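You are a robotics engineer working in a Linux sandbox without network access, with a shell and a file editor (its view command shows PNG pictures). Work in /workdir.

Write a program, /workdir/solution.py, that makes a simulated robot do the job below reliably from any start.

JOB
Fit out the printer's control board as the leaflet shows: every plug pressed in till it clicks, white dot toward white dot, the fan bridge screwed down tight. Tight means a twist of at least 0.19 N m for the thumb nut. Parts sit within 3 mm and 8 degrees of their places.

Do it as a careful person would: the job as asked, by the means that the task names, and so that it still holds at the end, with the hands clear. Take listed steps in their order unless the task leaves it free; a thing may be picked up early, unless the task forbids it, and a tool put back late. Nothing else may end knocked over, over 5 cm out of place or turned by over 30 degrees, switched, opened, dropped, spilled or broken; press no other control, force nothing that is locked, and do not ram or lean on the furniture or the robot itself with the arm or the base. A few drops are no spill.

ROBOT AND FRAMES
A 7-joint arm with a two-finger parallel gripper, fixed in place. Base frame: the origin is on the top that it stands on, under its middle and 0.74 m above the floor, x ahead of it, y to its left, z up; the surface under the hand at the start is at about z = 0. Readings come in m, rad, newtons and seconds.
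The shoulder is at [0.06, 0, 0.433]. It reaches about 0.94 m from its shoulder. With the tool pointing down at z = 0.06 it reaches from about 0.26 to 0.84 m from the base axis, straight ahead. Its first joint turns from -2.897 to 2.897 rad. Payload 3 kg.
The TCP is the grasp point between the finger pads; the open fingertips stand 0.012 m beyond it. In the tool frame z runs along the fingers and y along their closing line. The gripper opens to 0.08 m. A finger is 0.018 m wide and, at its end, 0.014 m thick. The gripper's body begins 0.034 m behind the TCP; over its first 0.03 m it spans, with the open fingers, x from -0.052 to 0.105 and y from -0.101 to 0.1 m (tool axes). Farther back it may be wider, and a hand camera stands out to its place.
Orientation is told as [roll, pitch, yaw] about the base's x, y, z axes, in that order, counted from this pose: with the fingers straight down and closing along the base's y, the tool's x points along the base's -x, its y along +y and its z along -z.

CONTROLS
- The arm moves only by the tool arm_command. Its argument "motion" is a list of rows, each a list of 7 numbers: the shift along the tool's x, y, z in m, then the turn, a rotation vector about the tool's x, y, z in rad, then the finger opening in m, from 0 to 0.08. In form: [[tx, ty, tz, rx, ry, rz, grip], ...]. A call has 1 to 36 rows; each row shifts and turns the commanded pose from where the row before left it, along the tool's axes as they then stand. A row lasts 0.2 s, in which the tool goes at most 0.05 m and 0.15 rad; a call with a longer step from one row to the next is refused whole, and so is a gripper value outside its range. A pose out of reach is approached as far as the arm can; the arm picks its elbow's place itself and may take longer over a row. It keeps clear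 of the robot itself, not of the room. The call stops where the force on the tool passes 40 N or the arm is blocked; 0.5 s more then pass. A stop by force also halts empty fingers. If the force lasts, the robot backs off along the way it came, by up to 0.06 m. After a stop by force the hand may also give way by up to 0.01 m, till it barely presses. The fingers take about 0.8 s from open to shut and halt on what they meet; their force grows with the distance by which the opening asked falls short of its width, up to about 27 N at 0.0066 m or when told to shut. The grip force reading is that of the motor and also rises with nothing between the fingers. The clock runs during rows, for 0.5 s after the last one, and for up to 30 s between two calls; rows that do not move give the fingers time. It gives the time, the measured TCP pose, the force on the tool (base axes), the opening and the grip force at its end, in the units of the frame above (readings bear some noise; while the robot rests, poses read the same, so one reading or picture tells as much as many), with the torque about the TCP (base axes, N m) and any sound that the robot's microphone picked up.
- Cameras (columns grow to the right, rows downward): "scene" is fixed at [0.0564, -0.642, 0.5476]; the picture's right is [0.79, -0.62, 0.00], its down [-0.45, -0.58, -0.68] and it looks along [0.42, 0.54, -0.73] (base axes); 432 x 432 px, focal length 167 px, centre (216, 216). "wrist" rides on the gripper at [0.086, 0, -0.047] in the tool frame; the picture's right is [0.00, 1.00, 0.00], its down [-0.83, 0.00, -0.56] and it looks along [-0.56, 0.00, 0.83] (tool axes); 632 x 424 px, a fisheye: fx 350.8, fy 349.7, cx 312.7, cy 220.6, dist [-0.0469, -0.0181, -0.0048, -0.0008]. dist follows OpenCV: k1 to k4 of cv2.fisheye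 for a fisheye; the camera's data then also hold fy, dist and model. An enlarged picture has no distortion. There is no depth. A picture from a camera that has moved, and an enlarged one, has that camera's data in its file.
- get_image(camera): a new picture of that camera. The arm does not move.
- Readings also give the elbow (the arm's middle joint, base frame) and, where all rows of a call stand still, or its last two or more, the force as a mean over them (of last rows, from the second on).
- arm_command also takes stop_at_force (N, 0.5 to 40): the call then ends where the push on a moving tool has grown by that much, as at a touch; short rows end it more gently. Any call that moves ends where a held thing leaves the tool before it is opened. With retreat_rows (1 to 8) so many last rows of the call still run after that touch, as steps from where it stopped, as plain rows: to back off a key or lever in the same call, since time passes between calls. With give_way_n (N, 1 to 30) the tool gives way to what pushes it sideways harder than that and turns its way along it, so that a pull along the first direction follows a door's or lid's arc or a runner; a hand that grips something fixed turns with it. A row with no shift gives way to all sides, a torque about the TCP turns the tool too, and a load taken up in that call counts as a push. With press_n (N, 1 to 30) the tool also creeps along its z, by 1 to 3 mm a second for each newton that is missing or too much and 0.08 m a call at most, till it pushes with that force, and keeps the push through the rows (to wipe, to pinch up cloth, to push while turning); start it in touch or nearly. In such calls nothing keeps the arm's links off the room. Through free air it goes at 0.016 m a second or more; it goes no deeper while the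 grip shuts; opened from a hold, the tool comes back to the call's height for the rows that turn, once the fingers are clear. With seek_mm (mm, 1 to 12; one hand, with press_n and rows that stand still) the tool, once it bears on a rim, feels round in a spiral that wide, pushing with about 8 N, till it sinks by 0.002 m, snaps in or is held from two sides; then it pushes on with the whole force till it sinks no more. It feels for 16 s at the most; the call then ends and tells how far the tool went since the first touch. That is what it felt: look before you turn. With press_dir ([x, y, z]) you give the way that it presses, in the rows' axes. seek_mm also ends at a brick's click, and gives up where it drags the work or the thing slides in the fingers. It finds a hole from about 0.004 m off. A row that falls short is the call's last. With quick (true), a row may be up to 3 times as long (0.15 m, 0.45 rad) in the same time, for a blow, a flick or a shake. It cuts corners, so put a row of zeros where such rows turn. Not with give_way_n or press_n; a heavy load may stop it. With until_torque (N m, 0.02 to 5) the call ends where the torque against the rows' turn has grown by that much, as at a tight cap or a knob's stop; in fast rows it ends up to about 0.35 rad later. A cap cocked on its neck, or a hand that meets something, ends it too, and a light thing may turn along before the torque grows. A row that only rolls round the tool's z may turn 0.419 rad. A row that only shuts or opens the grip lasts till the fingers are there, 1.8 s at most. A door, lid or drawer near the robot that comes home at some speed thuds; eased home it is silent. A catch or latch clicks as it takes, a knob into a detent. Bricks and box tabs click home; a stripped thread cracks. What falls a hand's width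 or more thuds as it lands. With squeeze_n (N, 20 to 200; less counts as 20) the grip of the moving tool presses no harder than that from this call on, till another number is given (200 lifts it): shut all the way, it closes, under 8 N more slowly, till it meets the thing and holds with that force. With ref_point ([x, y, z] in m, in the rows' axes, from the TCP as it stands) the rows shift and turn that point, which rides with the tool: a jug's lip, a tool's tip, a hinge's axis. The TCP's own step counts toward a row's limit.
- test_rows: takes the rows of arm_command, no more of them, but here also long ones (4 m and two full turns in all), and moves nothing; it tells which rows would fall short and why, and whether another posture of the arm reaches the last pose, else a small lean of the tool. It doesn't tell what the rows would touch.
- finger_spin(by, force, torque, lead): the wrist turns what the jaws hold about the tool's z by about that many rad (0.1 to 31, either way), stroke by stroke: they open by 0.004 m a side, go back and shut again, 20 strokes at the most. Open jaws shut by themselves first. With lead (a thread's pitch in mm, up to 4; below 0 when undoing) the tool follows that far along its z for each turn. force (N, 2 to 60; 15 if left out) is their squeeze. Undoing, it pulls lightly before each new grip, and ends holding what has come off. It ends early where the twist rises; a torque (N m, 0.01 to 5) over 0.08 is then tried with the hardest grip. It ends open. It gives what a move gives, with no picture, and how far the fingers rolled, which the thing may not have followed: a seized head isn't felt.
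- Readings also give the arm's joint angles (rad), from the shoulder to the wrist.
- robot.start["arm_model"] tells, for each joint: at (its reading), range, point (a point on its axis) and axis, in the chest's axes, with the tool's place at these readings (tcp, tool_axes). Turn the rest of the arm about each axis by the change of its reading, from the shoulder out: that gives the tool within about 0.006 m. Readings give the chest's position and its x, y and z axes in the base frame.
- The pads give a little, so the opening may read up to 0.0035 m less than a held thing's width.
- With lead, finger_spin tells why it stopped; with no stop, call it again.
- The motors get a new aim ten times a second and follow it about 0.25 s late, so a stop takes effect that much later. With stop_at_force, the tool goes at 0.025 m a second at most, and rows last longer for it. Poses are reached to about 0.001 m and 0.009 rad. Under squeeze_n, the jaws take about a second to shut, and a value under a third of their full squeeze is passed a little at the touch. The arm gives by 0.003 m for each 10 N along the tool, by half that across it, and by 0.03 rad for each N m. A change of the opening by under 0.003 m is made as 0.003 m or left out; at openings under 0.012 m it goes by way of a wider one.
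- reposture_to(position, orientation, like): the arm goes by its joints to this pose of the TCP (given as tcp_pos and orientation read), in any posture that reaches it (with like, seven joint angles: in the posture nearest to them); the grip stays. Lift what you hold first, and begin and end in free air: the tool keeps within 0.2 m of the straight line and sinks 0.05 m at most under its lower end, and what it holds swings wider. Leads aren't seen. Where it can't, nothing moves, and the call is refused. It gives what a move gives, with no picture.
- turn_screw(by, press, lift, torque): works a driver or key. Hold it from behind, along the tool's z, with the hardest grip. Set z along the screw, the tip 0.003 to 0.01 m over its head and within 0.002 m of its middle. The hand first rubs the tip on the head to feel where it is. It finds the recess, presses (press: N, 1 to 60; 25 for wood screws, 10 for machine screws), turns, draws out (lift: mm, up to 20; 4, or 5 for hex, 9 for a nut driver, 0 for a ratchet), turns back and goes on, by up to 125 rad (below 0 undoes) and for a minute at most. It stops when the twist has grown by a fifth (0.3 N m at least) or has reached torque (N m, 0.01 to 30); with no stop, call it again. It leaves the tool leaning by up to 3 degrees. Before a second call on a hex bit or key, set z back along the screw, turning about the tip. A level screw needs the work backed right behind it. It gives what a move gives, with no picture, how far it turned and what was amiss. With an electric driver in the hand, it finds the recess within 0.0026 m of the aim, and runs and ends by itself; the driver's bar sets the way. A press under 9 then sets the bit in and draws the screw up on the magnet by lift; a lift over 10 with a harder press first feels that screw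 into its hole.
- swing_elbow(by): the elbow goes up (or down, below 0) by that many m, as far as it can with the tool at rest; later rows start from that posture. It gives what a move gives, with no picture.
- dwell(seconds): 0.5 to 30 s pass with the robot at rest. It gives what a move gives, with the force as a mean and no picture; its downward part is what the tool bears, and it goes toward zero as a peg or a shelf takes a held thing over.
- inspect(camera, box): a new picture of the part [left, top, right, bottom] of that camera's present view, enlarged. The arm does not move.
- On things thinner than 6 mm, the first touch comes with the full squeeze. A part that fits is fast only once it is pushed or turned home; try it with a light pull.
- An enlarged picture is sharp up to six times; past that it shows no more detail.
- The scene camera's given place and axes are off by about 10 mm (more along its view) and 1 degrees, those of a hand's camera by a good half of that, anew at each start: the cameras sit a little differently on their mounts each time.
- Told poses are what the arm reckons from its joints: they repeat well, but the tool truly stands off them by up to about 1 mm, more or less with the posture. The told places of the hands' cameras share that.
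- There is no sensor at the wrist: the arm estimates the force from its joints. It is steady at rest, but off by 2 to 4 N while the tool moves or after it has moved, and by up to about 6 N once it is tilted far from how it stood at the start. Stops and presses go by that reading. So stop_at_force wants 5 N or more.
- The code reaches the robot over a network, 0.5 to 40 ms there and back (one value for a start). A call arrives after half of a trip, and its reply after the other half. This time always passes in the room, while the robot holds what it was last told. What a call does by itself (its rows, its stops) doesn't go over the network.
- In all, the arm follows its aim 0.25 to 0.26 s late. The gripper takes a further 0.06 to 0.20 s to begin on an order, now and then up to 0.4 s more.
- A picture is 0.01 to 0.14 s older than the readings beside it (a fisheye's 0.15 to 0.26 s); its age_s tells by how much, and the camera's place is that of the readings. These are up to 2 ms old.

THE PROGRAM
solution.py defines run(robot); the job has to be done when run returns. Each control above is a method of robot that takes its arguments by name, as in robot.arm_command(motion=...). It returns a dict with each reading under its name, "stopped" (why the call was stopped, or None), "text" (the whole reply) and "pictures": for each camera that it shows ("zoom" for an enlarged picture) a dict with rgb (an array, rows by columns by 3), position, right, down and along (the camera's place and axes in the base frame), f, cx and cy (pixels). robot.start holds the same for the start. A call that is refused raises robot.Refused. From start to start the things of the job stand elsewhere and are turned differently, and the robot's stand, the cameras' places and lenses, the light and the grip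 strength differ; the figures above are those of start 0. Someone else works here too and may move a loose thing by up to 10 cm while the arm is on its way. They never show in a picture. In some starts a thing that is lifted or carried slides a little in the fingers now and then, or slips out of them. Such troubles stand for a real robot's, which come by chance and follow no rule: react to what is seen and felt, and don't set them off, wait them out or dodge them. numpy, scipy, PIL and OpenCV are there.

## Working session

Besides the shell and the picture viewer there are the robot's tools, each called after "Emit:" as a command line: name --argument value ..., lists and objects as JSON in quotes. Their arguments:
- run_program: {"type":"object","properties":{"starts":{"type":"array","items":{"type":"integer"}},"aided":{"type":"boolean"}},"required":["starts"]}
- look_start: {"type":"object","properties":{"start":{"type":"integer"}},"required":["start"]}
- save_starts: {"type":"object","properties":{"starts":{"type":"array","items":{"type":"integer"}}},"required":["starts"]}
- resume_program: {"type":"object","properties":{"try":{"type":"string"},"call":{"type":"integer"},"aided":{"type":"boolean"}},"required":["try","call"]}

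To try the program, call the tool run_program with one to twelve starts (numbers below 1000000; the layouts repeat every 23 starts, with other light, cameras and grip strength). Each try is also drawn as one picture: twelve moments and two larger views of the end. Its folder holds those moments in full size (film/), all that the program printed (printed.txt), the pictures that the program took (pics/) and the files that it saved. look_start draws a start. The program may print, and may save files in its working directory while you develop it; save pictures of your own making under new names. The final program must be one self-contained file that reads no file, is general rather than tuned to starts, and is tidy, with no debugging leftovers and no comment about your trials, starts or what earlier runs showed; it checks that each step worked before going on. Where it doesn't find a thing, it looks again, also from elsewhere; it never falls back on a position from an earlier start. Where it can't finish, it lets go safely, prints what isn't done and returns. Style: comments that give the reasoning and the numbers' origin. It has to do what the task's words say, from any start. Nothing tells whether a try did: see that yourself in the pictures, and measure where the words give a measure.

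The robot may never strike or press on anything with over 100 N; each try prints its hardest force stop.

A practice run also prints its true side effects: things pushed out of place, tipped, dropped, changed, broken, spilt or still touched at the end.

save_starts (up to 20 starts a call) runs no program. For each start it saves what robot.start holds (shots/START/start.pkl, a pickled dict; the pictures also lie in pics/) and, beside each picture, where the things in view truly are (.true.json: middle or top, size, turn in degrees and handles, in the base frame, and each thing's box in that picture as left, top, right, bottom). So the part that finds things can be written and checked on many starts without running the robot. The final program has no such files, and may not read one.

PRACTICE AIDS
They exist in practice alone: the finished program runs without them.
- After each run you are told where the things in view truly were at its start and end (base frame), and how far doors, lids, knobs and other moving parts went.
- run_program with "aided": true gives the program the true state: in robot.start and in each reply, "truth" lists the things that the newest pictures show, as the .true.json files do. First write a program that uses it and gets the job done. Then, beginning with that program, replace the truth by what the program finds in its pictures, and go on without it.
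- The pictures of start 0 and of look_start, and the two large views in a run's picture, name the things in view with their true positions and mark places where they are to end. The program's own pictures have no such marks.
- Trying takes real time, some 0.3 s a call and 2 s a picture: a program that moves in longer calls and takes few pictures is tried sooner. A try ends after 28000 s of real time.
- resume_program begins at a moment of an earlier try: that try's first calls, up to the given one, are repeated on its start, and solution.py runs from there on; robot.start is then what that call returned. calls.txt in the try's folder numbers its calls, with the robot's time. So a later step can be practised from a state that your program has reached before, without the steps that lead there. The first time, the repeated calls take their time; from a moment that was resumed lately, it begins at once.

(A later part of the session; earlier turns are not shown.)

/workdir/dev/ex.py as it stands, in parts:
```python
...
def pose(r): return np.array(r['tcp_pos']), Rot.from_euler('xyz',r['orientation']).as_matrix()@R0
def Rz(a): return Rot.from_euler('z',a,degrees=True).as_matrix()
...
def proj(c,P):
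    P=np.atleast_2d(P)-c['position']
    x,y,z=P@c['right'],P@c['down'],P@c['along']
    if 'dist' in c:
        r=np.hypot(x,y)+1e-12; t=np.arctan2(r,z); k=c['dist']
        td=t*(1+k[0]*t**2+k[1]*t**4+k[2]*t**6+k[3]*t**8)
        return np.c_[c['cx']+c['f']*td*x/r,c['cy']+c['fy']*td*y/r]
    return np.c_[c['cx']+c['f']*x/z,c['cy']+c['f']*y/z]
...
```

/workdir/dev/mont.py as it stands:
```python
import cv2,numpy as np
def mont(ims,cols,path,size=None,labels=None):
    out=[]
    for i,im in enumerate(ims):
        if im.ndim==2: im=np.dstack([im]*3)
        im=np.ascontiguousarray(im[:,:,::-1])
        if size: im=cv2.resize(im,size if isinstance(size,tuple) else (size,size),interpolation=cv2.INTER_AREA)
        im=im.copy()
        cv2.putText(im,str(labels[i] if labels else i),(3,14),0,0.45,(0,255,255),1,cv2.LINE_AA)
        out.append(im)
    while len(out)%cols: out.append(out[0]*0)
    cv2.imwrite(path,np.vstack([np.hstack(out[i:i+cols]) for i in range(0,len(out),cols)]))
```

Emit:
run_program --starts '[0]' --aided true

```text
start 0: the program ran to its end; ended at 84 s after 59 calls; force stops 0; side effects: none; picture: runs/007_start0/film.png
truly, at the start (base frame, m): fan bridge middle [0.331, -0.376, 0.007], turned -45.0 degrees; white spacer middle [0.411, -0.045, 0.017], turned -120.0 degrees; white spacer middle [0.495, -0.465, 0.017], turned 52.0 degrees; blue motor driver middle [0.222, -0.271, 0.008], turned 120.0 degrees; blue motor driver middle [0.339, -0.178, 0.011], turned 153.0 degrees; blue motor driver middle [0.293, -0.046, 0.008], turned -70.0 degrees; blue motor driver middle [0.171, -0.203, 0.014], turned -59.0 degrees; gold motor driver middle [0.371, -0.142, 0.009], turned 135.0 degrees; green terminal plug middle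 [0.233, -0.466, 0.008], turned 148.0 degrees; green terminal plug middle [0.577, -0.649, 0.008], turned -82.0 degrees; green terminal plug middle [0.288, -0.58, 0.008], turned -158.0 degrees; red fuse middle [0.477, -0.518, 0.003], turned -81.0 degrees; yellow fuse middle [0.536, -0.25, 0.003], turned 57.0 degrees; orange relay middle [0.245, 0.028, 0.009], turned 149.0 degrees; wireless module middle [0.694, -0.477, 0.026], turned -50.0 degrees; teal firmware stick middle [0.625, -0.502, 0.027], turned -50.0 degrees
truly, at the end (base frame, m): fan bridge middle [0.331, -0.376, 0.007], turned -45.0 degrees; white spacer middle [0.495, -0.465, 0.017], turned 52.0 degrees; blue motor driver middle [0.222, -0.271, 0.008], turned 120.0 degrees; blue motor driver middle [0.339, -0.178, 0.011], turned 153.0 degrees; blue motor driver middle [0.171, -0.203, 0.014], turned -59.0 degrees; gold motor driver middle [0.371, -0.142, 0.009], turned 135.0 degrees; green terminal plug middle [0.233, -0.466, 0.008], turned 148.0 degrees; green terminal plug middle [0.577, -0.649, 0.008], turned -82.0 degrees; green terminal plug middle [0.288, -0.58, 0.008], turned -158.0 degrees; red fuse middle [0.477, -0.518, 0.003], turned -81.0 degrees; yellow fuse middle [0.536, -0.25, 0.003], turned 57.0 degrees; wireless module middle [0.694, -0.477, 0.026], turned -50.0 degrees; teal firmware stick middle [0.625, -0.502, 0.027], turned -50.0 degrees; thumb nut middle [0.118, -0.389, 0.007], turned 56.0 degrees; thumb nut middle [0.33, -0.478, 0.007], turned 105.0 degrees; plug holder middle [0.623, -0.445, 0.006], turned -50.0 degrees
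 0.361, 0.147, 2.337, -0.819, 0.799, -0.592] [0.5, -2.2, 0.6]
1.304257869720459 0.9070279598236084
goto [ 0.422  -0.3048  0.2542] err [ 0.3 -0.4  0.2] [-7.  2. -4.] None [-0.834, 0.061, 0.127, 2.567, -0.803, 0.391, -1.543] [-0.3, -2.1, -0.6]
0.840836763381958 0.8548192977905273
goto [ 0.3185 -0.2713  0.1331] err [0.1 0.5 0.4] [5. 2. 1.] None [-0.906, 0.283, 0.01, 2.726, -0.611, 0.154, -1.077] [-1.1, 0.0, 0.3]
goto [ 0.326  -0.2556  0.134 ] err [ 0.1  0.1 -0.5] [ 2. -5. -2.] None [-0.789, 0.276, 0.021, 2.679, 0.007, 0.36, 0.01] [-1.6, -1.2, -1.4]
goto [ 0.3786 -0.2112  0.1331] err [-0.4 -0.1  0. ] [2. 1. 3.] None [-0.742, 0.295, 0.073, 2.698, -0.593, 0.194, -0.874] [-1.2, -1.8, -0.2]
goto [ 0.3861 -0.1955  0.134 ] err [ 0.1  0.3 -0.5] [ 0.  0. -6.] None [-0.648, 0.293, 0.093, 2.646, 0.035, 0.372, 0.199] [-1.0, -1.0, 0.7]
goto [ 0.3574 -0.3102  0.1331] err [ 0.3 -0.   1. ] [-5.  2.  4.] None [-0.948, 0.356, 0.084, 2.569, -0.534, 0.239, -1.136] [-0.3, -0.4, -1.0]
goto [ 0.3649 -0.2945  0.134 ] err [ 0.4 -0.2 -0.3] [ 1. -3.  2.] None [-0.782, 0.361, 0.012, 2.503, 0.002, 0.45, 0.01] [-0.8, -2.1, 0.9]
goto [ 0.4175 -0.2501  0.1331] err [-0.2  0.2  0.1] [ 4.  3. -1.] None [-0.803, 0.372, 0.138, 2.538, -0.506, 0.284, -0.969] [-1.1, -2.6, 0.6]
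goto [ 0.425  -0.2344  0.134 ] err [-0.1 -0.2 -0.3] [ 1. -2. -6.] None [-0.644, 0.377, 0.059, 2.473, 0.031, 0.463, 0.176] [-0.3, -1.3, 1.5]
goto [ 0.3998 -0.3526  0.1331] err [0.6 0.2 0.8] [-3.  3.  5.] None [-0.972, 0.45, 0.134, 2.379, -0.457, 0.342, -1.208] [0.6, -1.6, -0.4]
goto [ 0.4073 -0.3369  0.134 ] err [-0.4 -0.5 -0. ] [ 5. -2.  3.] None [-0.773, 0.461, 0.002, 2.3, 0.01, 0.555, 0.0] [-0.6, -0.7, 0.8]
goto [ 0.4599 -0.2925  0.1331] err [1.  0.7 0. ] [-5.  1. -3.] None [-0.822, 0.466, 0.161, 2.351, -0.464, 0.372, -1.025] [-1.1, -2.0, -0.8]
goto [ 0.4674 -0.2768  0.134 ] err [-0.6 -0.6 -0.3] [ 1. -3. -0.] None [-0.648, 0.476, 0.04, 2.276, 0.026, 0.56, 0.152] [-1.2, -0.2, 0.3]
goto [ 0.4387 -0.3915  0.1331] err [0.7 0.4 0.2] [2. 5. 1.] None [-1.004, 0.55, 0.185, 2.187, -0.44, 0.449, -1.232] [0.3, 1.6, 1.1]
goto [ 0.4462 -0.3758  0.134 ] err [-0.5  0.3  0.3] [ 2. -4.  1.] None [-0.756, 0.56, -0.016, 2.105, 0.023, 0.649, -0.005] [-0.6, -2.2, -0.6]
goto [ 0.4988 -0.3314  0.1331] err [ 0.2 -0.1 -0.7] [-6.  2. -3.] None [-0.86, 0.564, 0.197, 2.162, -0.447, 0.471, -1.068] [-0.8, -1.6, 0.0]
goto [ 0.5063 -0.3157  0.134 ] err [ 0.2 -0.2  0.1] [ 2.  2. -1.] None [-0.637, 0.579, 0.016, 2.068, 0.033, 0.67, 0.134] [-1.4, -1.4, 0.4]
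```

```bash
cd /workdir
cat > dev/t_rect.py <<'EOF'
import sys; sys.path.insert(0,'dev')
from ex import *
from mont import *
import json
L=pickle.load(open('runs/007_start0/log.pkl','rb'))
B=np.array([0.422,-0.288,0.008])
xs=np.arange(-.14,.14,.0002); ys=np.arange(.1,-.1,-.0002)
X,Y=np.meshgrid(xs,ys); P=np.c_[X.ravel(),Y.ravel(),0*X.ravel()]@Rz(-45).T+B
c=L[0]['c']; u=proj(c,P).reshape(*X.shape,2).astype('f4')
im=cv2.remap(c['rgb'],u,None,cv2.INTER_CUBIC)
cv2.imwrite('pics/a.jpg',im[:,:,::-1])
rs=[]
for i in range(23):
    t=json.load(open(f'shots/{i}/pics/000_scene.true.json'))['things']
    rs+=[(round(float(np.hypot(x['centre'][0]-.06,x['centre'][1])),3),i,x['name'][:8],x['centre'][:2]) for x in t]
rs.sort(); print(rs[:14]); print(rs[-28:])
EOF
python3 dev/t_rect.py
```

```text
[(0.112, 14, 'green te', [0.164, 0.041]), (0.139, 16, 'green te', [0.198, 0.019]), (0.147, 19, 'blue mot', [0.18, 0.085]), (0.164, 8, 'gold mot', [0.15, -0.137]), (0.175, 2, 'orange r', [0.168, -0.138]), (0.184, 4, 'gold mot', [0.192, -0.128]), (0.187, 0, 'orange r', [0.245, 0.028]), (0.187, 5, 'green te', [0.233, -0.072]), (0.189, 9, 'orange r', [0.248, 0.021]), (0.19, 12, 'wireless', [0.221, 0.101]), (0.195, 4, 'white sp', [0.242, -0.07]), (0.199, 14, 'teal fir', [0.233, -0.099]), (0.2, 2, 'blue mot', [0.218, -0.122]), (0.201, 16, 'red fuse', [0.251, 0.062])]
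[(0.793, 0, 'wireless', [0.694, -0.477]), (0.793, 7, 'teal fir', [0.282, -0.761]), (0.794, 21, 'teal fir', [0.174, -0.786]), (0.795, 11, 'yellow f', [0.781, -0.334]), (0.795, 14, 'blue mot', [0.84, 0.154]), (0.796, 17, 'orange r', [0.799, 0.296]), (0.797, 5, 'blue mot', [0.786, 0.328]), (0.798, 2, 'red fuse', [0.706, -0.468]), (0.798, 18, 'teal fir', [0.82, 0.244]), (0.804, 9, 'wireless', [0.849, 0.157]), (0.804, 19, 'yellow f', [0.83, 0.23]), (0.806, 13, 'blue mot', [0.835, 0.221]), (0.808, 4, 'wireless', [0.781, -0.365]), (0.81, 17, 'gold mot', [0.828, 0.256]), (0.812, 1, 'green te', [0.856, 0.16]), (0.814, 11, 'teal fir', [0.714, -0.485]), (0.814, 15, 'blue mot', [0.857, 0.166]), (0.823, 22, 'green te', [0.883, 0.0]), (0.825, 7, 'green te', [0.303, -0.788]), (0.827, 1, 'wireless', [0.831, 0.3]), (0.828, 7, 'wireless', [0.355, -0.774]), (0.83, 0, 'green te', [0.577, -0.649]), (0.83, 18, 'green te', [0.87, 0.182]), (0.84, 21, 'wireless', [0.24, -0.82]), (0.843, 18, 'green te', [0.866, 0.246]), (0.845, 18, 'wireless', [0.844, 0.314]), (0.847, 8, 'white sp', [0.832, -0.349]), (0.849, 11, 'wireless', [0.78, -0.45])]
```

View /workdir/pics/a.jpg

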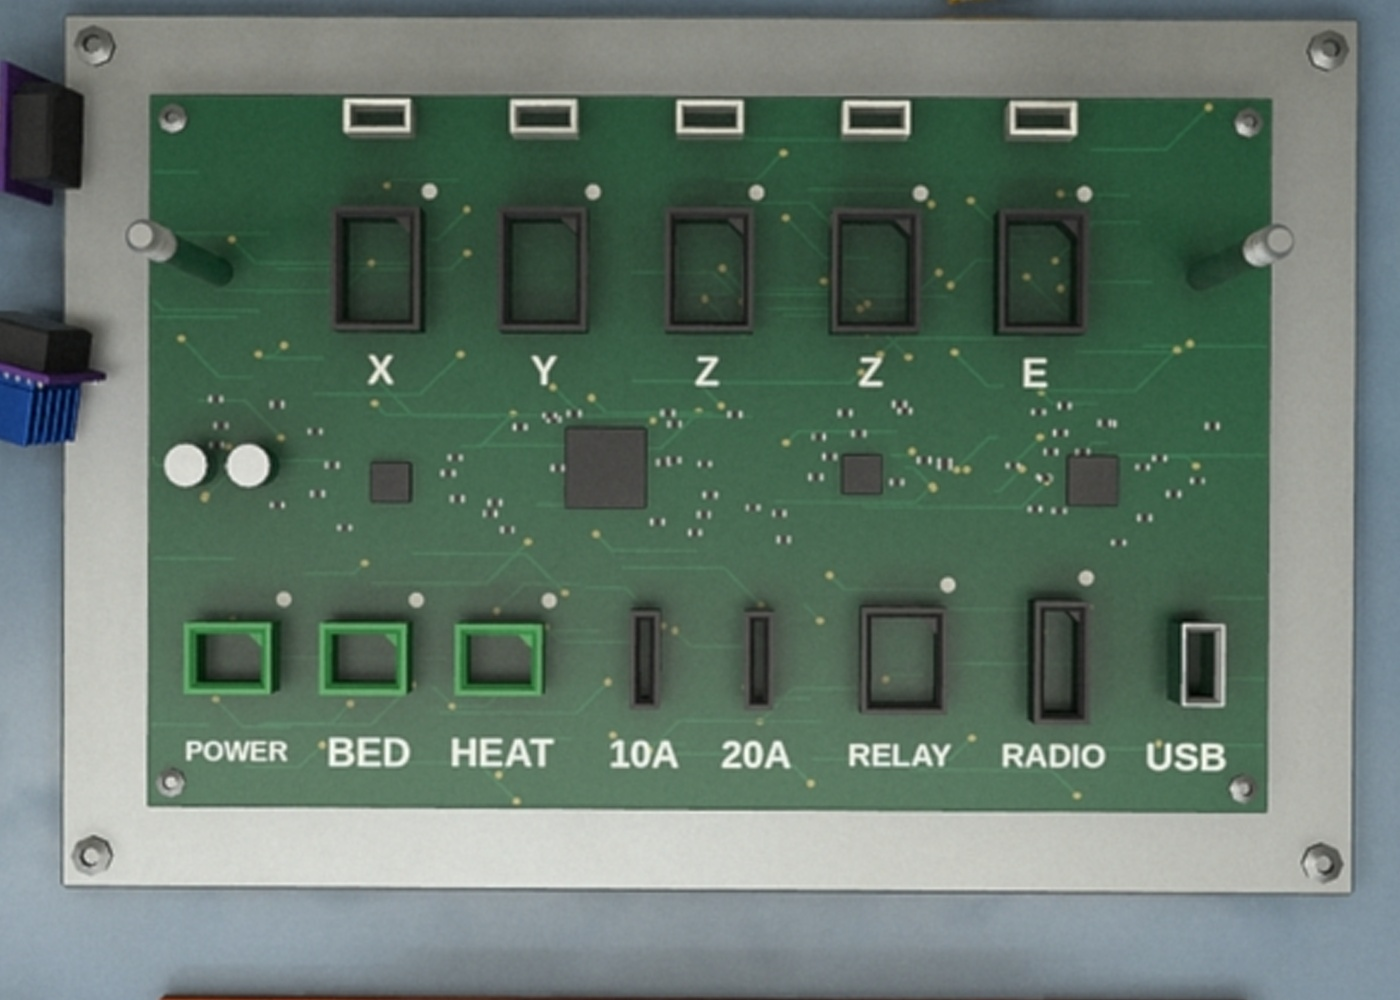

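```bash
cd /workdir; cat > dev/t_ba.py <<'EOF'
import sys; sys.path.insert(0,'dev')
from ex import *
from mont import *
from scipy.optimize import least_squares
from scipy.sparse import lil_matrix
np.set_printoptions(suppress=True,linewidth=200,precision=3)
print({tuple(pickle.load(open(f'shots/{i}/start.pkl','rb'))['arm_model']['point'][0]) for i in range(23)})
L=pickle.load(open('runs/007_start0/log.pkl','rb'))
B=np.array([0.422,-0.288,0.006]); RB=Rz(-45); s=.00015
xs=np.arange(-.13,.13,s); ys=np.arange(.1,-.08,-s)
X,Y=np.meshgrid(xs,ys); G=np.c_[X.ravel(),Y.ravel(),0*X.ravel()]
def K(c): return np.array([[c['f'],0,c['cx']],[0,c['f'],c['cy']],[0,0,1]])
def told(c): return np.array([c['right'],c['down'],c['along']]).T, c['position']
def pr(c,x,P):
    Q=Rot.from_rotvec(x[:3]).apply(P)+x[3:]; return Q[:,:2]/Q[:,2:]*c['f']+[c['cx'],c['cy']]
xs0=[]
for l in L:
    R,p=told(l['c']); xs0.append(np.r_[Rot.from_matrix(R.T@RB).as_rotvec(),R.T@(B-p)])
def rect(c,x): return cv2.remap(c['rgb'],pr(c,x,G).reshape(*X.shape,2).astype('f4'),None,cv2.INTER_CUBIC)
def blobs(im):
    f=im.astype('f4'); r=f[...,0]; bg=cv2.medianBlur(im[...,0].copy(),51).astype('f4')
    d=cv2.GaussianBlur(r-bg,(0,0),1); pk=cv2.dilate(d,np.ones((9,9)))
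    n,lab,st,cen=cv2.connectedComponentsWithStats(((d>0.5*pk)&(pk>55)).astype('u1'))
    o=[c for a,c in zip(st[1:],cen[1:]) if 8<a[2]<26 and abs(a[2]-a[3])<=4 and .66<a[4]/a[2]/a[3]<.88]
    o=np.array(o); o=np.c_[xs[0]+o[:,0]*s,ys[0]-o[:,1]*s,0*o[:,0]]
    return o[(abs(o[:,0])<.108)&(o[:,1]<.072)&(o[:,1]>-.04)]
ref=blobs(rect(L[0]['c'],xs0[0])); print(len(ref))
obs=[]
for i,l in enumerate(L):
    c=l['c']; x=xs0[i]
    for it in range(3):
        b=blobs(rect(c,x)); D=(ref[:,None]-b[None]).reshape(-1,3); D=D[np.linalg.norm(D,axis=1)<.02]
        cnt=(np.linalg.norm(D[:,None]-D[None],axis=2)<.001).sum(1); t=D[cnt.argmax()]
        d=np.linalg.norm(ref[:,None]-b[None]-t,axis=2); I,J=np.nonzero(d<(.0013 if it==0 else .0006))
        u=pr(c,x,b[J]); ok,rv,tv=cv2.solvePnP(ref[I],u,K(c),None,x[:3].copy(),x[3:].copy(),True); x=np.r_[rv.ravel(),tv.ravel()]
    obs.append((I,u)); xs0[i]=x
print([len(o[0]) for o in obs])
m=pickle.load(open('shots/0/start.pkl','rb'))['arm_model']
def fk(q):
    p=np.array(m['tcp']); R=np.array(m['tool_axes']).T
    for i in range(6,-1,-1):
        a=np.array(m['axis'][i]); a/=np.linalg.norm(a); Q=cv2.Rodrigues(a*(q[i]-m['at'][i]))[0]
        p=Q@(p-m['point'][i])+m['point'][i]; R=Q@R
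    return p+[0,0,0.433],R
def campose(z,i,mode):
    l=L[i]; R,p=told(l['c'])
    if 'tcp' in mode:
        pt,Rt=pose(l['r']); p=pt+Rt@[.0858,-.0003,-.0466]
    if 'j' in mode:
        q=np.array(l['r']['joint angles']); p0,Ra=fk(q); p1,Rb=fk(q+z[15:22]/1000); D=Rb@Ra.T; p=p1+D@(p-p0); R=D@R
    return R@cv2.Rodrigues(z[:3]/1000)[0], p+R@z[3:6]/1000
def res(z,mode):
    P=ref+np.c_[z[22:].reshape(-1,2),np.zeros(len(ref))]/1000
    W=P@(RB@cv2.Rodrigues(z[6:9]/1000)[0]).T+B+z[9:12]/1000
    o=[]
    for i,(I,u) in enumerate(obs):
        R,p=campose(z,i,mode); c=L[i]['c']; Q=(W[I]-p)@R
        f=c['f']*(1+z[12:14]/1000*('f' in mode))
        o.append(((Q[:,:2]/Q[:,2:]*f+[c['cx'],c['cy']]-u)/c['f']*Q[:,2:]*1000).ravel())
    return np.concatenate(o+[z[12:]*.01])
for mode in ('','tcp','f','j','jf'):
    r=least_squares(res,np.zeros(22+2*len(ref)),args=(mode,),max_nfev=5,diff_step=None)
    z=r.x; print(mode,'rms mm',np.sqrt(np.mean(r.fun**2)).round(3),z[:6],z[6:12],z[12:14],z[15:22])
print('pnp rms px',[round(float(np.sqrt(np.mean((pr(L[i]['c'],xs0[i],ref[I])-u)**2))),2) for i,(I,u) in enumerate(obs)])
pickle.dump((z,ref,obs,xs0),open('dev/ba.pkl','wb'))
EOF
time python3 dev/t_ba.py
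```

```text
{(0.06, 0.0, 0.0)}
59Traceback (most recent call last):
  File "/workdir/dev/t_ba.py", line 35, in <module>
    u=pr(c,x,b[J]); ok,rv,tv=cv2.solvePnP(ref[I],u,K(c),None,x[:3].copy(),x[3:].copy(),True); x=np.r_[rv.ravel(),tv.ravel()]
                             ~~~~~~~~~~~~^^^^^^^^^^^^^^^^^^^^^^^^^^^^^^^^^^^^^^^^^^^^^^^^^^^
cv2.error: OpenCV(4.12.0) /io/opencv/modules/calib3d/src/solvepnp.cpp:835: error: (-215:Assertion failed) ( (npoints >= 4) || (npoints == 3 && flags == SOLVEPNP_ITERATIVE && useExtrinsicGuess) || (npoints >= 3 && flags == SOLVEPNP_SQPNP) ) && npoints == std::max(ipoints.checkVector(2, CV_32F), ipoints.checkVector(2, CV_64F)) in function 'solvePnPGeneric'


real	0m6.560s
user	0m12.150s
sys	0m0.543s
```

```bash
mkdir -p /workdir/src; cd /workdir; cat > src/p1_geom.py <<'EOF'
import itertools
import math

import cv2
import numpy as np
from scipy.optimize import least_squares
from scipy.spatial import ConvexHull

# ----------------------------------------------------------------------------------------------
# Geometry. Lengths are in mm and poses are 4x4 matrices; metres appear only in robot calls.
# ----------------------------------------------------------------------------------------------

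X, Y, Z = np.eye(3)
norm = np.linalg.norm


def unit(v):
    return v / (norm(v, axis=-1, keepdims=True) + 1e-12)


def turn(vector):
    """Rotation matrix of a rotation vector."""
    return cv2.Rodrigues(np.array(vector, float))[0]


def turn_vector(R):
    """Rotation vector of a rotation matrix (OpenCV rounds very small turns to none)."""
    if np.trace(R) > 3 - 1e-6:
        return np.array([R[2, 1] - R[1, 2], R[0, 2] - R[2, 0], R[1, 0] - R[0, 1]]) / 2
    return cv2.Rodrigues(np.array(R, float))[0].ravel()


def about(axis, degrees):
    return turn(np.asarray(axis) * math.radians(degrees))


def pose(R=np.eye(3), p=(0, 0, 0)):
    T = np.eye(4)
    T[:3, :3], T[:3, 3] = R, p
    return T


def inverse(T):
    return pose(T[:3, :3].T, -T[:3, :3].T @ T[:3, 3])


def apply(T, points):
    return np.asarray(points, float) @ T[:3, :3].T + T[:3, 3]


def shifted(T, by):
    return pose(T[:3, :3], T[:3, 3] + by)


def nudged(T, step):
    """T shifted by step[:3] and turned about its own origin by step[3:], in the base's axes."""
    return pose(turn(step[3:]) @ T[:3, :3], T[:3, 3] + step[:3])


def step_between(A, B):
    """The step that nudges A to B."""
    return np.r_[B[:3, 3] - A[:3, 3], turn_vector(B[:3, :3] @ A[:3, :3].T)]


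def apart(A, B):
    """Distance (mm) and angle (degrees) between two poses."""
    step = step_between(A, B)
    return norm(step[:3]), math.degrees(norm(step[3:]))


def heading(v):
    return math.degrees(math.atan2(v[1], v[0]))


def angle_between(a, b):
    return math.degrees(math.acos(np.clip(unit(a) @ unit(b), -1, 1)))


def swing(a, b):
    """The smallest rotation that takes direction a to direction b."""
    axis = np.cross(a, b)
    if norm(axis) < 1e-9:
        axis = np.cross(a, np.eye(3)[np.argmin(abs(a))])
    return about(unit(axis), angle_between(a, b))


def outline(w, d, x=0.0, y=0.0, corner=0.0, key=0.0):
    """A w by d rectangle round (x, y); its corners cut by `corner`, the +x +y one by `key`."""
    points = []
    for sx, sy in ((1, 1), (-1, 1), (-1, -1), (1, -1)):
        cut = key if key and sx == sy == 1 else corner
        points.append((x + sx * (w / 2 - cut), y + sy * d / 2))
        if cut:
            points.append((x + sx * w / 2, y + sy * (d / 2 - cut)))
    return np.array(points)


def circle(r, x=0.0, y=0.0, sides=24):
    a = np.arange(sides) * 2 * math.pi / sides
    return np.c_[x + r * np.cos(a), y + r * np.sin(a)]


def stack(*layers):
    """Corners of the convex solid spanned by (outline, height) layers."""
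    return np.vstack([np.c_[xy, np.full(len(xy), z)] for xy, z in layers])


def prism(xy, z0, z1):
    return stack((xy, z0), (xy, z1))


def block(w, d, z0, z1, x=0.0, y=0.0, bevel=0.0):
    """A box, with all its edges bevelled if asked."""
    if not bevel:
        return prism(outline(w, d, x, y), z0, z1)
    end, side = outline(w - 2 * bevel, d - 2 * bevel, x, y), outline(w, d, x, y, bevel)
    return stack((end, z0), (side, z0 + bevel), (side, z1 - bevel), (end, z1))


class Shape:
    """A thing made of coloured convex solids, with sample points along its edges."""

    def __init__(self, solids, spacing=1.2):
        self.colours = [colour for colour, _ in solids]
        self.corners = np.vstack([corners for _, corners in solids])
        self.spans, self.first_face, planes, samples = [], [], [], []
        first = 0
        for _, corners in solids:
            hull = ConvexHull(corners)
            self.spans.append(slice(first, first + len(corners)))
            self.first_face.append(len(planes))
            planes += list(np.unique(hull.equations.round(5), axis=0))
            for i, triangle in enumerate(hull.simplices):
                for k, j in enumerate(hull.neighbors[i]):
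                    a, b = np.delete(triangle, k)
                    na, nb = hull.equations[i, :3], hull.equations[j, :3]
                    length = norm(corners[a] - corners[b])
                    if j > i and na @ nb < 0.9999 and length > 0.45:
                        n = max(1, round(length / spacing))
                        samples += [(first + a, first + b, (m + 0.5) / n, *na, *nb) for m in range(n)]
            first += len(corners)
        samples = np.array(samples)
        self.planes = np.array(planes, np.float32)
        self.ends, self.share = samples[:, :2].astype(int), samples[:, 2:3]
        a, b = self.corners[self.ends[:, 0]], self.corners[self.ends[:, 1]]
        self.points, self.tangents = a + self.share * (b - a), unit(b - a)
        self.side_a, self.side_b = samples[:, 3:6], samples[:, 6:9]
        # Facets that meet at under 25 degrees stand for a round face: only its contour shows.
        self.sharp = (self.side_a * self.side_b).sum(1) < math.cos(math.radians(25))
        self.low, self.high = self.corners.min(0), self.corners.max(0)
        self.middle = (self.low + self.high) / 2

    def crossings(self, origins, directions):
        """Distances at which each ray enters and leaves each solid."""
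        height = origins.astype(np.float32) @ self.planes[:, :3].T + self.planes[:, 3]
        rate = directions.astype(np.float32) @ self.planes[:, :3].T + np.float32(1e-9)
        t = -height / rate
        enter = np.maximum.reduceat(np.where(rate < 0, t, -np.inf), self.first_face, axis=1)
        leave = np.minimum.reduceat(np.where(rate > 0, t, np.inf), self.first_face, axis=1)
        return enter, leave

    def hides(self, points, eye):
        enter, leave = self.crossings(points, unit(eye - points))
        return (leave - np.maximum(enter, 0) > 0.05).any(1)

    def first_hit(self, origins, directions):
        """Index of the solid that each ray meets first, or -1."""
        enter, leave = self.crossings(origins, directions)
        enter[leave <= enter] = np.inf
        return np.where(np.isfinite(enter).any(1), enter.argmin(1), -1)

    def visible_edges(self, eye):
        sight = eye - self.points
        a, b = (sight * self.side_a).sum(1) > 0, (sight * self.side_b).sum(1) > 0
        index = np.flatnonzero(np.where(self.sharp, a | b, a ^ b))
        return index[~self.hides(self.points[index], eye)]
EOF
cat > src/p3_view.py <<'EOF'
# ----------------------------------------------------------------------------------------------
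# Pictures, and fitting a shape's edges to them
# ----------------------------------------------------------------------------------------------

class View:
    """A picture with its camera. `mount` corrects the told camera pose."""

    def __init__(self, picture, mount=np.eye(4)):
        self.rgb = np.ascontiguousarray(picture["rgb"], np.uint8)
        u, _, vt = np.linalg.svd(np.array([picture[k] for k in ("right", "down", "along")]).T)
        self.told = pose(u @ vt, 1000 * np.array(picture["position"]))
        self.f = np.array([picture["f"], picture.get("fy", picture["f"])])
        self.centre = np.array([picture["cx"], picture["cy"]])
        self.dist = picture.get("dist")
        self.screens = []           # (shape, pose) of things that may hide what is looked for
        self._tensor = None
        self.remount(mount)

    def remount(self, mount):
        self.T = self.told @ mount
        self.eye = self.T[:3, 3]

    def _stretch(self, angle):
        return 1 + sum(k * angle ** (2 * i + 2) for i, k in enumerate(self.dist))

    def project(self, points):
        q = (np.asarray(points) - self.eye) @ self.T[:3, :3]
        if self.dist is None:
            return self.centre + self.f * q[..., :2] / np.maximum(q[..., 2:], 1e-3)
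        r = norm(q[..., :2], axis=-1, keepdims=True) + 1e-9
        angle = np.arctan2(r, q[..., 2:])
        return self.centre + self.f * q[..., :2] / r * angle * self._stretch(np.minimum(angle, 1.2))

    def rays(self, pixels):
        q = (np.asarray(pixels, float) - self.centre) / self.f
        depth = np.ones_like(q[..., :1])
        if self.dist is not None:
            angle = r = norm(q, axis=-1, keepdims=True) + 1e-9
            for _ in range(12):
                angle = r / self._stretch(np.minimum(angle, 1.2))
            q, depth = q / r * np.sin(angle), np.cos(angle)
        return unit(np.concatenate([q, depth], -1)) @ self.T[:3, :3].T

    def on_level(self, pixels, z):
        """Where the rays through these pixels meet the level z."""
        rays = self.rays(pixels)
        return self.eye + rays * (z - self.eye[2]) / np.minimum(rays[..., 2:], -1e-3)

    def shows(self, points, border=3):
        """Which points are inside the picture and not behind a screen."""
        u = self.project(points)
        seen = ((u >= border) & (u < np.array(self.rgb.shape[1::-1]) - border)).all(-1)
        for shape, T in self.screens:
            back = inverse(T)
            seen[seen] = ~shape.hides(apply(back, points[seen]), apply(back, self.eye))
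        return seen

    @property
    def tensor(self):
        """Colour gradient products (xx, xy, yy), in units of the picture's grain."""
        if self._tensor is None:
            # The root lets edges between dark faces count about as much as bright ones.
            image = cv2.GaussianBlur(np.sqrt(self.rgb.astype(np.float32) + 12), (0, 0), 0.9)
            gx, gy = cv2.Sobel(image, cv2.CV_32F, 1, 0), cv2.Sobel(image, cv2.CV_32F, 0, 1)
            add = np.ones((1, 3), np.float32)
            products = cv2.merge([cv2.transform(p, add) for p in (gx * gx, gx * gy, gy * gy)])
            grain = np.percentile(products[::5, ::5, 0] + products[::5, ::5, 2], 40)
            self._tensor = products / np.float32(grain + 0.03)
        return self._tensor

    def edges_near(self, pixels, normals, sigma):
        """Along each normal: the offset of the picture's edge nearby, and how sure it is (0..1)."""
        reach = int(2.5 * sigma) + 2
        offsets = np.arange(-reach, reach + 1, dtype=np.float32)
        normals = normals.astype(np.float32)
        grid = pixels[:, None].astype(np.float32) + offsets[:, None] * normals[:, None]
        xx, xy, yy = cv2.split(cv2.remap(self.tensor, grid, None, cv2.INTER_LINEAR))
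        nx, ny = normals[:, :1], normals[:, 1:]
        across = np.maximum(nx * nx * xx + 2 * nx * ny * xy + ny * ny * yy, 0)
        # An edge that runs over 25 degrees off the model's counts for nothing.
        power = np.maximum(across - 4.6 * (xx + yy - across), 0)[:, 1:-1]
        r = np.sqrt(across)
        left, here, right = r[:, :-2], r[:, 1:-1], r[:, 2:]
        peak = (here >= left) & (here > right)
        at = offsets[1:-1] + peak * 0.5 * (right - left) / np.maximum(2 * here - left - right, 1e-6)
        weight = peak * power / (power + 12) * np.exp(-0.5 * (at / sigma) ** 2)
        sharpened = weight * weight
        return (sharpened * at).sum(1) / (sharpened.sum(1) + 1e-9), weight.max(1)


def shown_edges(shape, T, view):
    index = shape.visible_edges(apply(inverse(T), view.eye))
    return index[view.shows(apply(T, shape.points[index]))]


def match_edges(shape, T, view, index, sigma):
    """Look for the edge samples `index` within about sigma mm of where the pose T puts them.

    Gives their places, the direction across each edge as the camera sees it, how far along that
    direction the picture has the edge (mm), and how sure that is.
    """
    points = apply(T, shape.points[index])
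    sight = points - view.eye
    across = unit(np.cross(sight, shape.tangents[index] @ T[:3, :3].T))
    pixels = view.project(points)
    normals = unit(across @ view.T[:3, :2])
    scale = np.maximum(((view.project(points + 0.1 * across) - pixels) * normals).sum(1) * 10, 0.1)
    offset, sure = view.edges_near(pixels, normals, max(1.0, sigma * float(np.median(scale))))
    return points, across, offset / scale, sure


def fit(shape, T, views, sigmas, prior=None):
    """Move the pose T till the shape's edges lie on those of the pictures.

    The search narrows through `sigmas` (mm). `prior` is a pose and a 6x6 weight that holds the
    fit to it where the pictures tell little. Gives the pose and the share of edges found.
    """
    score = 0.0
    for i, sigma in enumerate(sigmas):
        if i % 3 == 0:
            shown = [(view, shown_edges(shape, T, view)) for view in views]
        found = [match_edges(shape, T, view, index, sigma) for view, index in shown if len(index)]
        if sum(len(f[0]) for f in found) < 12:
            return T, 0.0
        points, across, offset, sure = (np.concatenate(column) for column in zip(*found))
        J = np.c_[across, np.cross(points - T[:3, 3], across)]
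        H, g = J.T @ (J * sure[:, None]), J.T @ (sure * offset)
        if prior:
            H, g = H + prior[1], g + prior[1] @ step_between(T, prior[0])
        # While matches are loose, damping keeps the badly seen directions from running away.
        damping = np.diag([1, 1, 1, 100, 100, 100]) * (0.01 + 2 * min(sigma, 1) ** 2)
        T, score = nudged(T, np.linalg.solve(H + damping, g)), float(sure.mean())
    return T, score
EOF
cat > dev/lib.py <<'EOF'
import sys,glob,pickle,os,time,json
sys.path.insert(0,'/workdir/dev')
for _f in sorted(glob.glob('/workdir/src/p*.py')): exec(compile(open(_f).read(),_f,'exec'))
from mont import mont
np.set_printoptions(suppress=True,linewidth=200,precision=2)
def draw(view,shape,T,im=None,up=1,col=None):
    if im is None: im=cv2.resize(view.rgb,None,fx=up,fy=up,interpolation=cv2.INTER_CUBIC)
    idx=shown_edges(shape,T,view)
    if len(idx):
        p,a,o,s=match_edges(shape,T,view,idx,0.12)
        for u,q in zip(view.project(p),s):
            cv2.circle(im,tuple(int(v) for v in ((u+.5)*up-.5)*16),14,col or ((255,255,0) if q>.4 else (255,0,0)),-1,cv2.LINE_AA,4)
    return im
def fit_dims(model,par,groups,free,sigmas,spacing=1.0,fixpose=False,verbose=True):
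    """groups: list of [T,[views]]; fits poses and named dims"""
    from types import SimpleNamespace as NS
    par=dict(par); par0=dict(par)
    for sg in sigmas:
        sh=Shape(model(NS(**par)),spacing); dP=[]
        for k in free:
            c=np.vstack([v for _,v in model(NS(**{**par,k:par[k]+.01}))]); d=(c-sh.corners)/.01
            dP.append(d[sh.ends[:,0]]*(1-sh.share)+d[sh.ends[:,1]]*sh.share)
        dP=np.array(dP); n=len(free); N=n+6*len(groups); H=np.eye(N)*.05; H[:n,:n]+=np.eye(n)*1; g=np.zeros(N); S=[]; E=[]
        for gi,(T,vs) in enumerate(groups):
            for v in vs:
                idx=shown_edges(sh,T,v)
                if not len(idx): continue
                p,a,o,s=match_edges(sh,T,v,idx,sg); S.append(s.mean()); E.append(np.sqrt((s*o*o).sum()/s.sum()))
                J=np.c_[np.einsum('kij,ij->ik',dP[:,idx],a@T[:3,:3]),a,np.cross(p-T[:3,3],a)]
                ii=np.r_[0:n,n+6*gi:n+6*gi+6]; H[np.ix_(ii,ii)]+=J.T@(J*s[:,None]); g[ii]+=J.T@(s*o)
        d=np.linalg.solve(H,g)
        for i,k in enumerate(free): par[k]+=d[i]
        for gi,G in enumerate(groups): G[0]=nudged(G[0],d[n+6*gi:n+6*gi+6])
    if verbose:
        print('score',np.round(S,2),'rms',np.mean(E).round(3)); print(', '.join('%s=%.2f'%(k,par[k]) for k in par))
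    return par,Shape(model(NS(**par)),spacing)
EOF
cat > dev/t_board.py <<'EOF'
from lib import *
from types import SimpleNamespace as NS
L=pickle.load(open('/workdir/runs/007_start0/log.pkl','rb'))
par=dict(W=220,D=140,dx=0,ds=32,dy=35,dw=16.4,dd=23.6,dh=6.5,ddx=9,ddy=16.5,dr=1.5,gx=-66,gs=26,gy=-40,gw=17.4,gd=13.4,gh=7.5,gdx=8.6,gdy=11.2,f1=-12,f2=10,fy=-40,fw=5.4,fd=19.5,fh=6,rx=37.5,ry=-40,rw=16.4,rd=20.4,rh=6,rdx=9.3,rdy=14.5,wx=68,wy=-40,ww=10.4,wd=23.4,wh=7,wdx=6,wdy=16,ux=94,uy=-40,uw=8.5,ud=16,uh=11,px=96,pc=0,py=35,pr=3,ph=48,cy=65,cw=13,cd=6.5,ch=6,k1=-100,k2=-88,ky=-3,kh=9,kr=4,pw=254,pd=172,pz=-3,pz0=-6,t=-1.6)
def model(p):
    s=[('pcb',block(p.W,p.D,p.t,0)),('plate',block(p.pw,p.pd,p.pz0,p.pz))]
    def dot(x,y): s.append(('white',prism(circle(p.dr,x,y,16),0,.02)))
    for i in range(-2,3):
        x=p.dx+i*p.ds; s.append(('black',block(p.dw,p.dd,0,p.dh,x,p.dy))); dot(x+p.ddx,p.dy+p.ddy); s.append(('white',block(p.cw,p.cd,0,p.ch,x,p.cy)))
    for i in (-1,0,1):
        x=p.gx+i*p.gs; s.append(('green',block(p.gw,p.gd,0,p.gh,x,p.gy))); dot(x+p.gdx,p.gy+p.gdy)
    for x in (p.f1,p.f2): s.append(('black',block(p.fw,p.fd,0,p.fh,x,p.fy)))
    s.append(('black',block(p.rw,p.rd,0,p.rh,p.rx,p.ry))); dot(p.rx+p.rdx,p.ry+p.rdy)
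    s.append(('black',block(p.ww,p.wd,0,p.wh,p.wx,p.wy))); dot(p.wx+p.wdx,p.wy+p.wdy)
    s.append(('white',block(p.uw,p.ud,0,p.uh,p.ux,p.uy)))
    for k in (-1,1): s.append(('white',prism(circle(p.pr,p.pc+k*p.px,p.py),0,p.ph)))
    for k in (p.k1,p.k2): s.append(('white',prism(circle(p.kr,k,p.ky),0,p.kh)))
    return s
sh=Shape(model(NS(**par)),2.5)
V=[View(l['c']) for l in L]
T0=pose(about(Z,-45.25),np.array([422,-288,13.5])+about(Z,-45)@[2,9,0])
t=time.time()
T,s=fit(sh,T0,[V[0]],[2,2,1.5,1,1,.7,.5,.4,.3]); print(T,s,time.time()-t)
Ts=[T]
def solve(n):
    def res(z):
        M=pose(turn(z[3:6]/1000),z[:3]); B=nudged(T0,np.r_[z[6:9],0,0,z[9]/1000]); C=sh.corners[:4]
        return np.concatenate([(apply(V[i].told@M@inverse(V[i].told)@Ts[i],C)-apply(B,C)).ravel() for i in range(n)]+[z[:3]/10,z[3:6]/20,[(z[8]+7)/3]])
    z=least_squares(res,np.zeros(10),diff_step=None).x
    return pose(turn(z[3:6]/1000),z[:3]),nudged(T0,np.r_[z[6:9],0,0,z[9]/1000]),z
for i in range(1,len(V)):
    M,B,z=solve(i); v=V[i]
    T,s=fit(sh,v.told@inverse(M)@inverse(v.told)@B,[v],[4,3,2,2,1.5,1,1,.7,.5,.4,.3][(i>8)*4:]); Ts.append(T); print(round(s,2),end=' ')
print(z)
G=[[T,[v]] for T,v in zip(Ts,V)]
par,sh=fit_dims(model,par,G,[k for k in par if k not in('ds',)],[1,1,.8,.6,.5,.4,.3,.3,.2,.2,.15,.15,.15],2)
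pickle.dump((par,[g[0] for g in G]),open('/workdir/dev/board.pkl','wb'))
mont([draw(V[i],sh,G[i][0]) for i in (13,16,22,25,26,28)],3,'/workdir/pics/a.jpg')
EOF
cd dev; time python3 t_board.py
```

```text
[[   0.7     0.71   -0.01  429.54]
 [  -0.71    0.7    -0.   -282.74]
 [   0.      0.01    1.     14.7 ]
 [   0.      0.      0.      1.  ]] 0.6830886880698076 0.07289505004882812
0.51 0.61 0.56 0.64 0.68 0.6 0.47 0.65 0.47 0.68 0.71 0.65 0.52 0.81 0.62 0.7 0.54 0.77 0.65 0.73 0.45 0.83 0.64 0.72 0.57 0.83 0.57 0.66 [ 1.61 -3.63  5.87  0.83  3.76 -4.86 -5.13 -0.65 -4.01  3.85]
score [0.77 0.64 0.8  0.78 0.79 0.76 0.73 0.73 0.73 0.75 0.81 0.83 0.79 0.68 0.87 0.67 0.74 0.6  0.77 0.83 0.84 0.54 0.77 0.81 0.85 0.61 0.85 0.68 0.77] rms 0.106
W=219.58, D=139.68, dx=0.05, ds=32.00, dy=35.08, dw=17.08, dd=23.75, dh=6.99, ddx=9.24, ddy=16.01, dr=1.43, gx=-66.00, gs=26.00, gy=-39.92, gw=16.76, gd=13.67, gh=7.37, gdx=9.00, gdy=10.98, f1=-12.19, f2=10.05, fy=-40.08, fw=3.74, fd=18.99, fh=3.79, rx=37.47, ry=-39.44, rw=15.70, rd=19.54, rh=5.13, rdx=9.65, rdy=14.00, wx=67.64, wy=-39.91, ww=9.92, wd=23.59, wh=7.18, wdx=6.51, wdy=15.95, ux=94.08, uy=-39.96, uw=8.37, ud=15.62, uh=10.19, px=95.96, pc=0.07, py=35.16, pr=2.80, ph=43.86, cy=64.53, cw=12.84, cd=6.47, ch=5.71, k1=-99.95, k2=-87.97, ky=-2.88, kh=7.81, kr=4.08, pw=257.92, pd=174.04, pz=-7.08, pz0=-10.43, t=-1.93
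real	0m6.763s
user	0m12.693s
sys	0m0.336s
```

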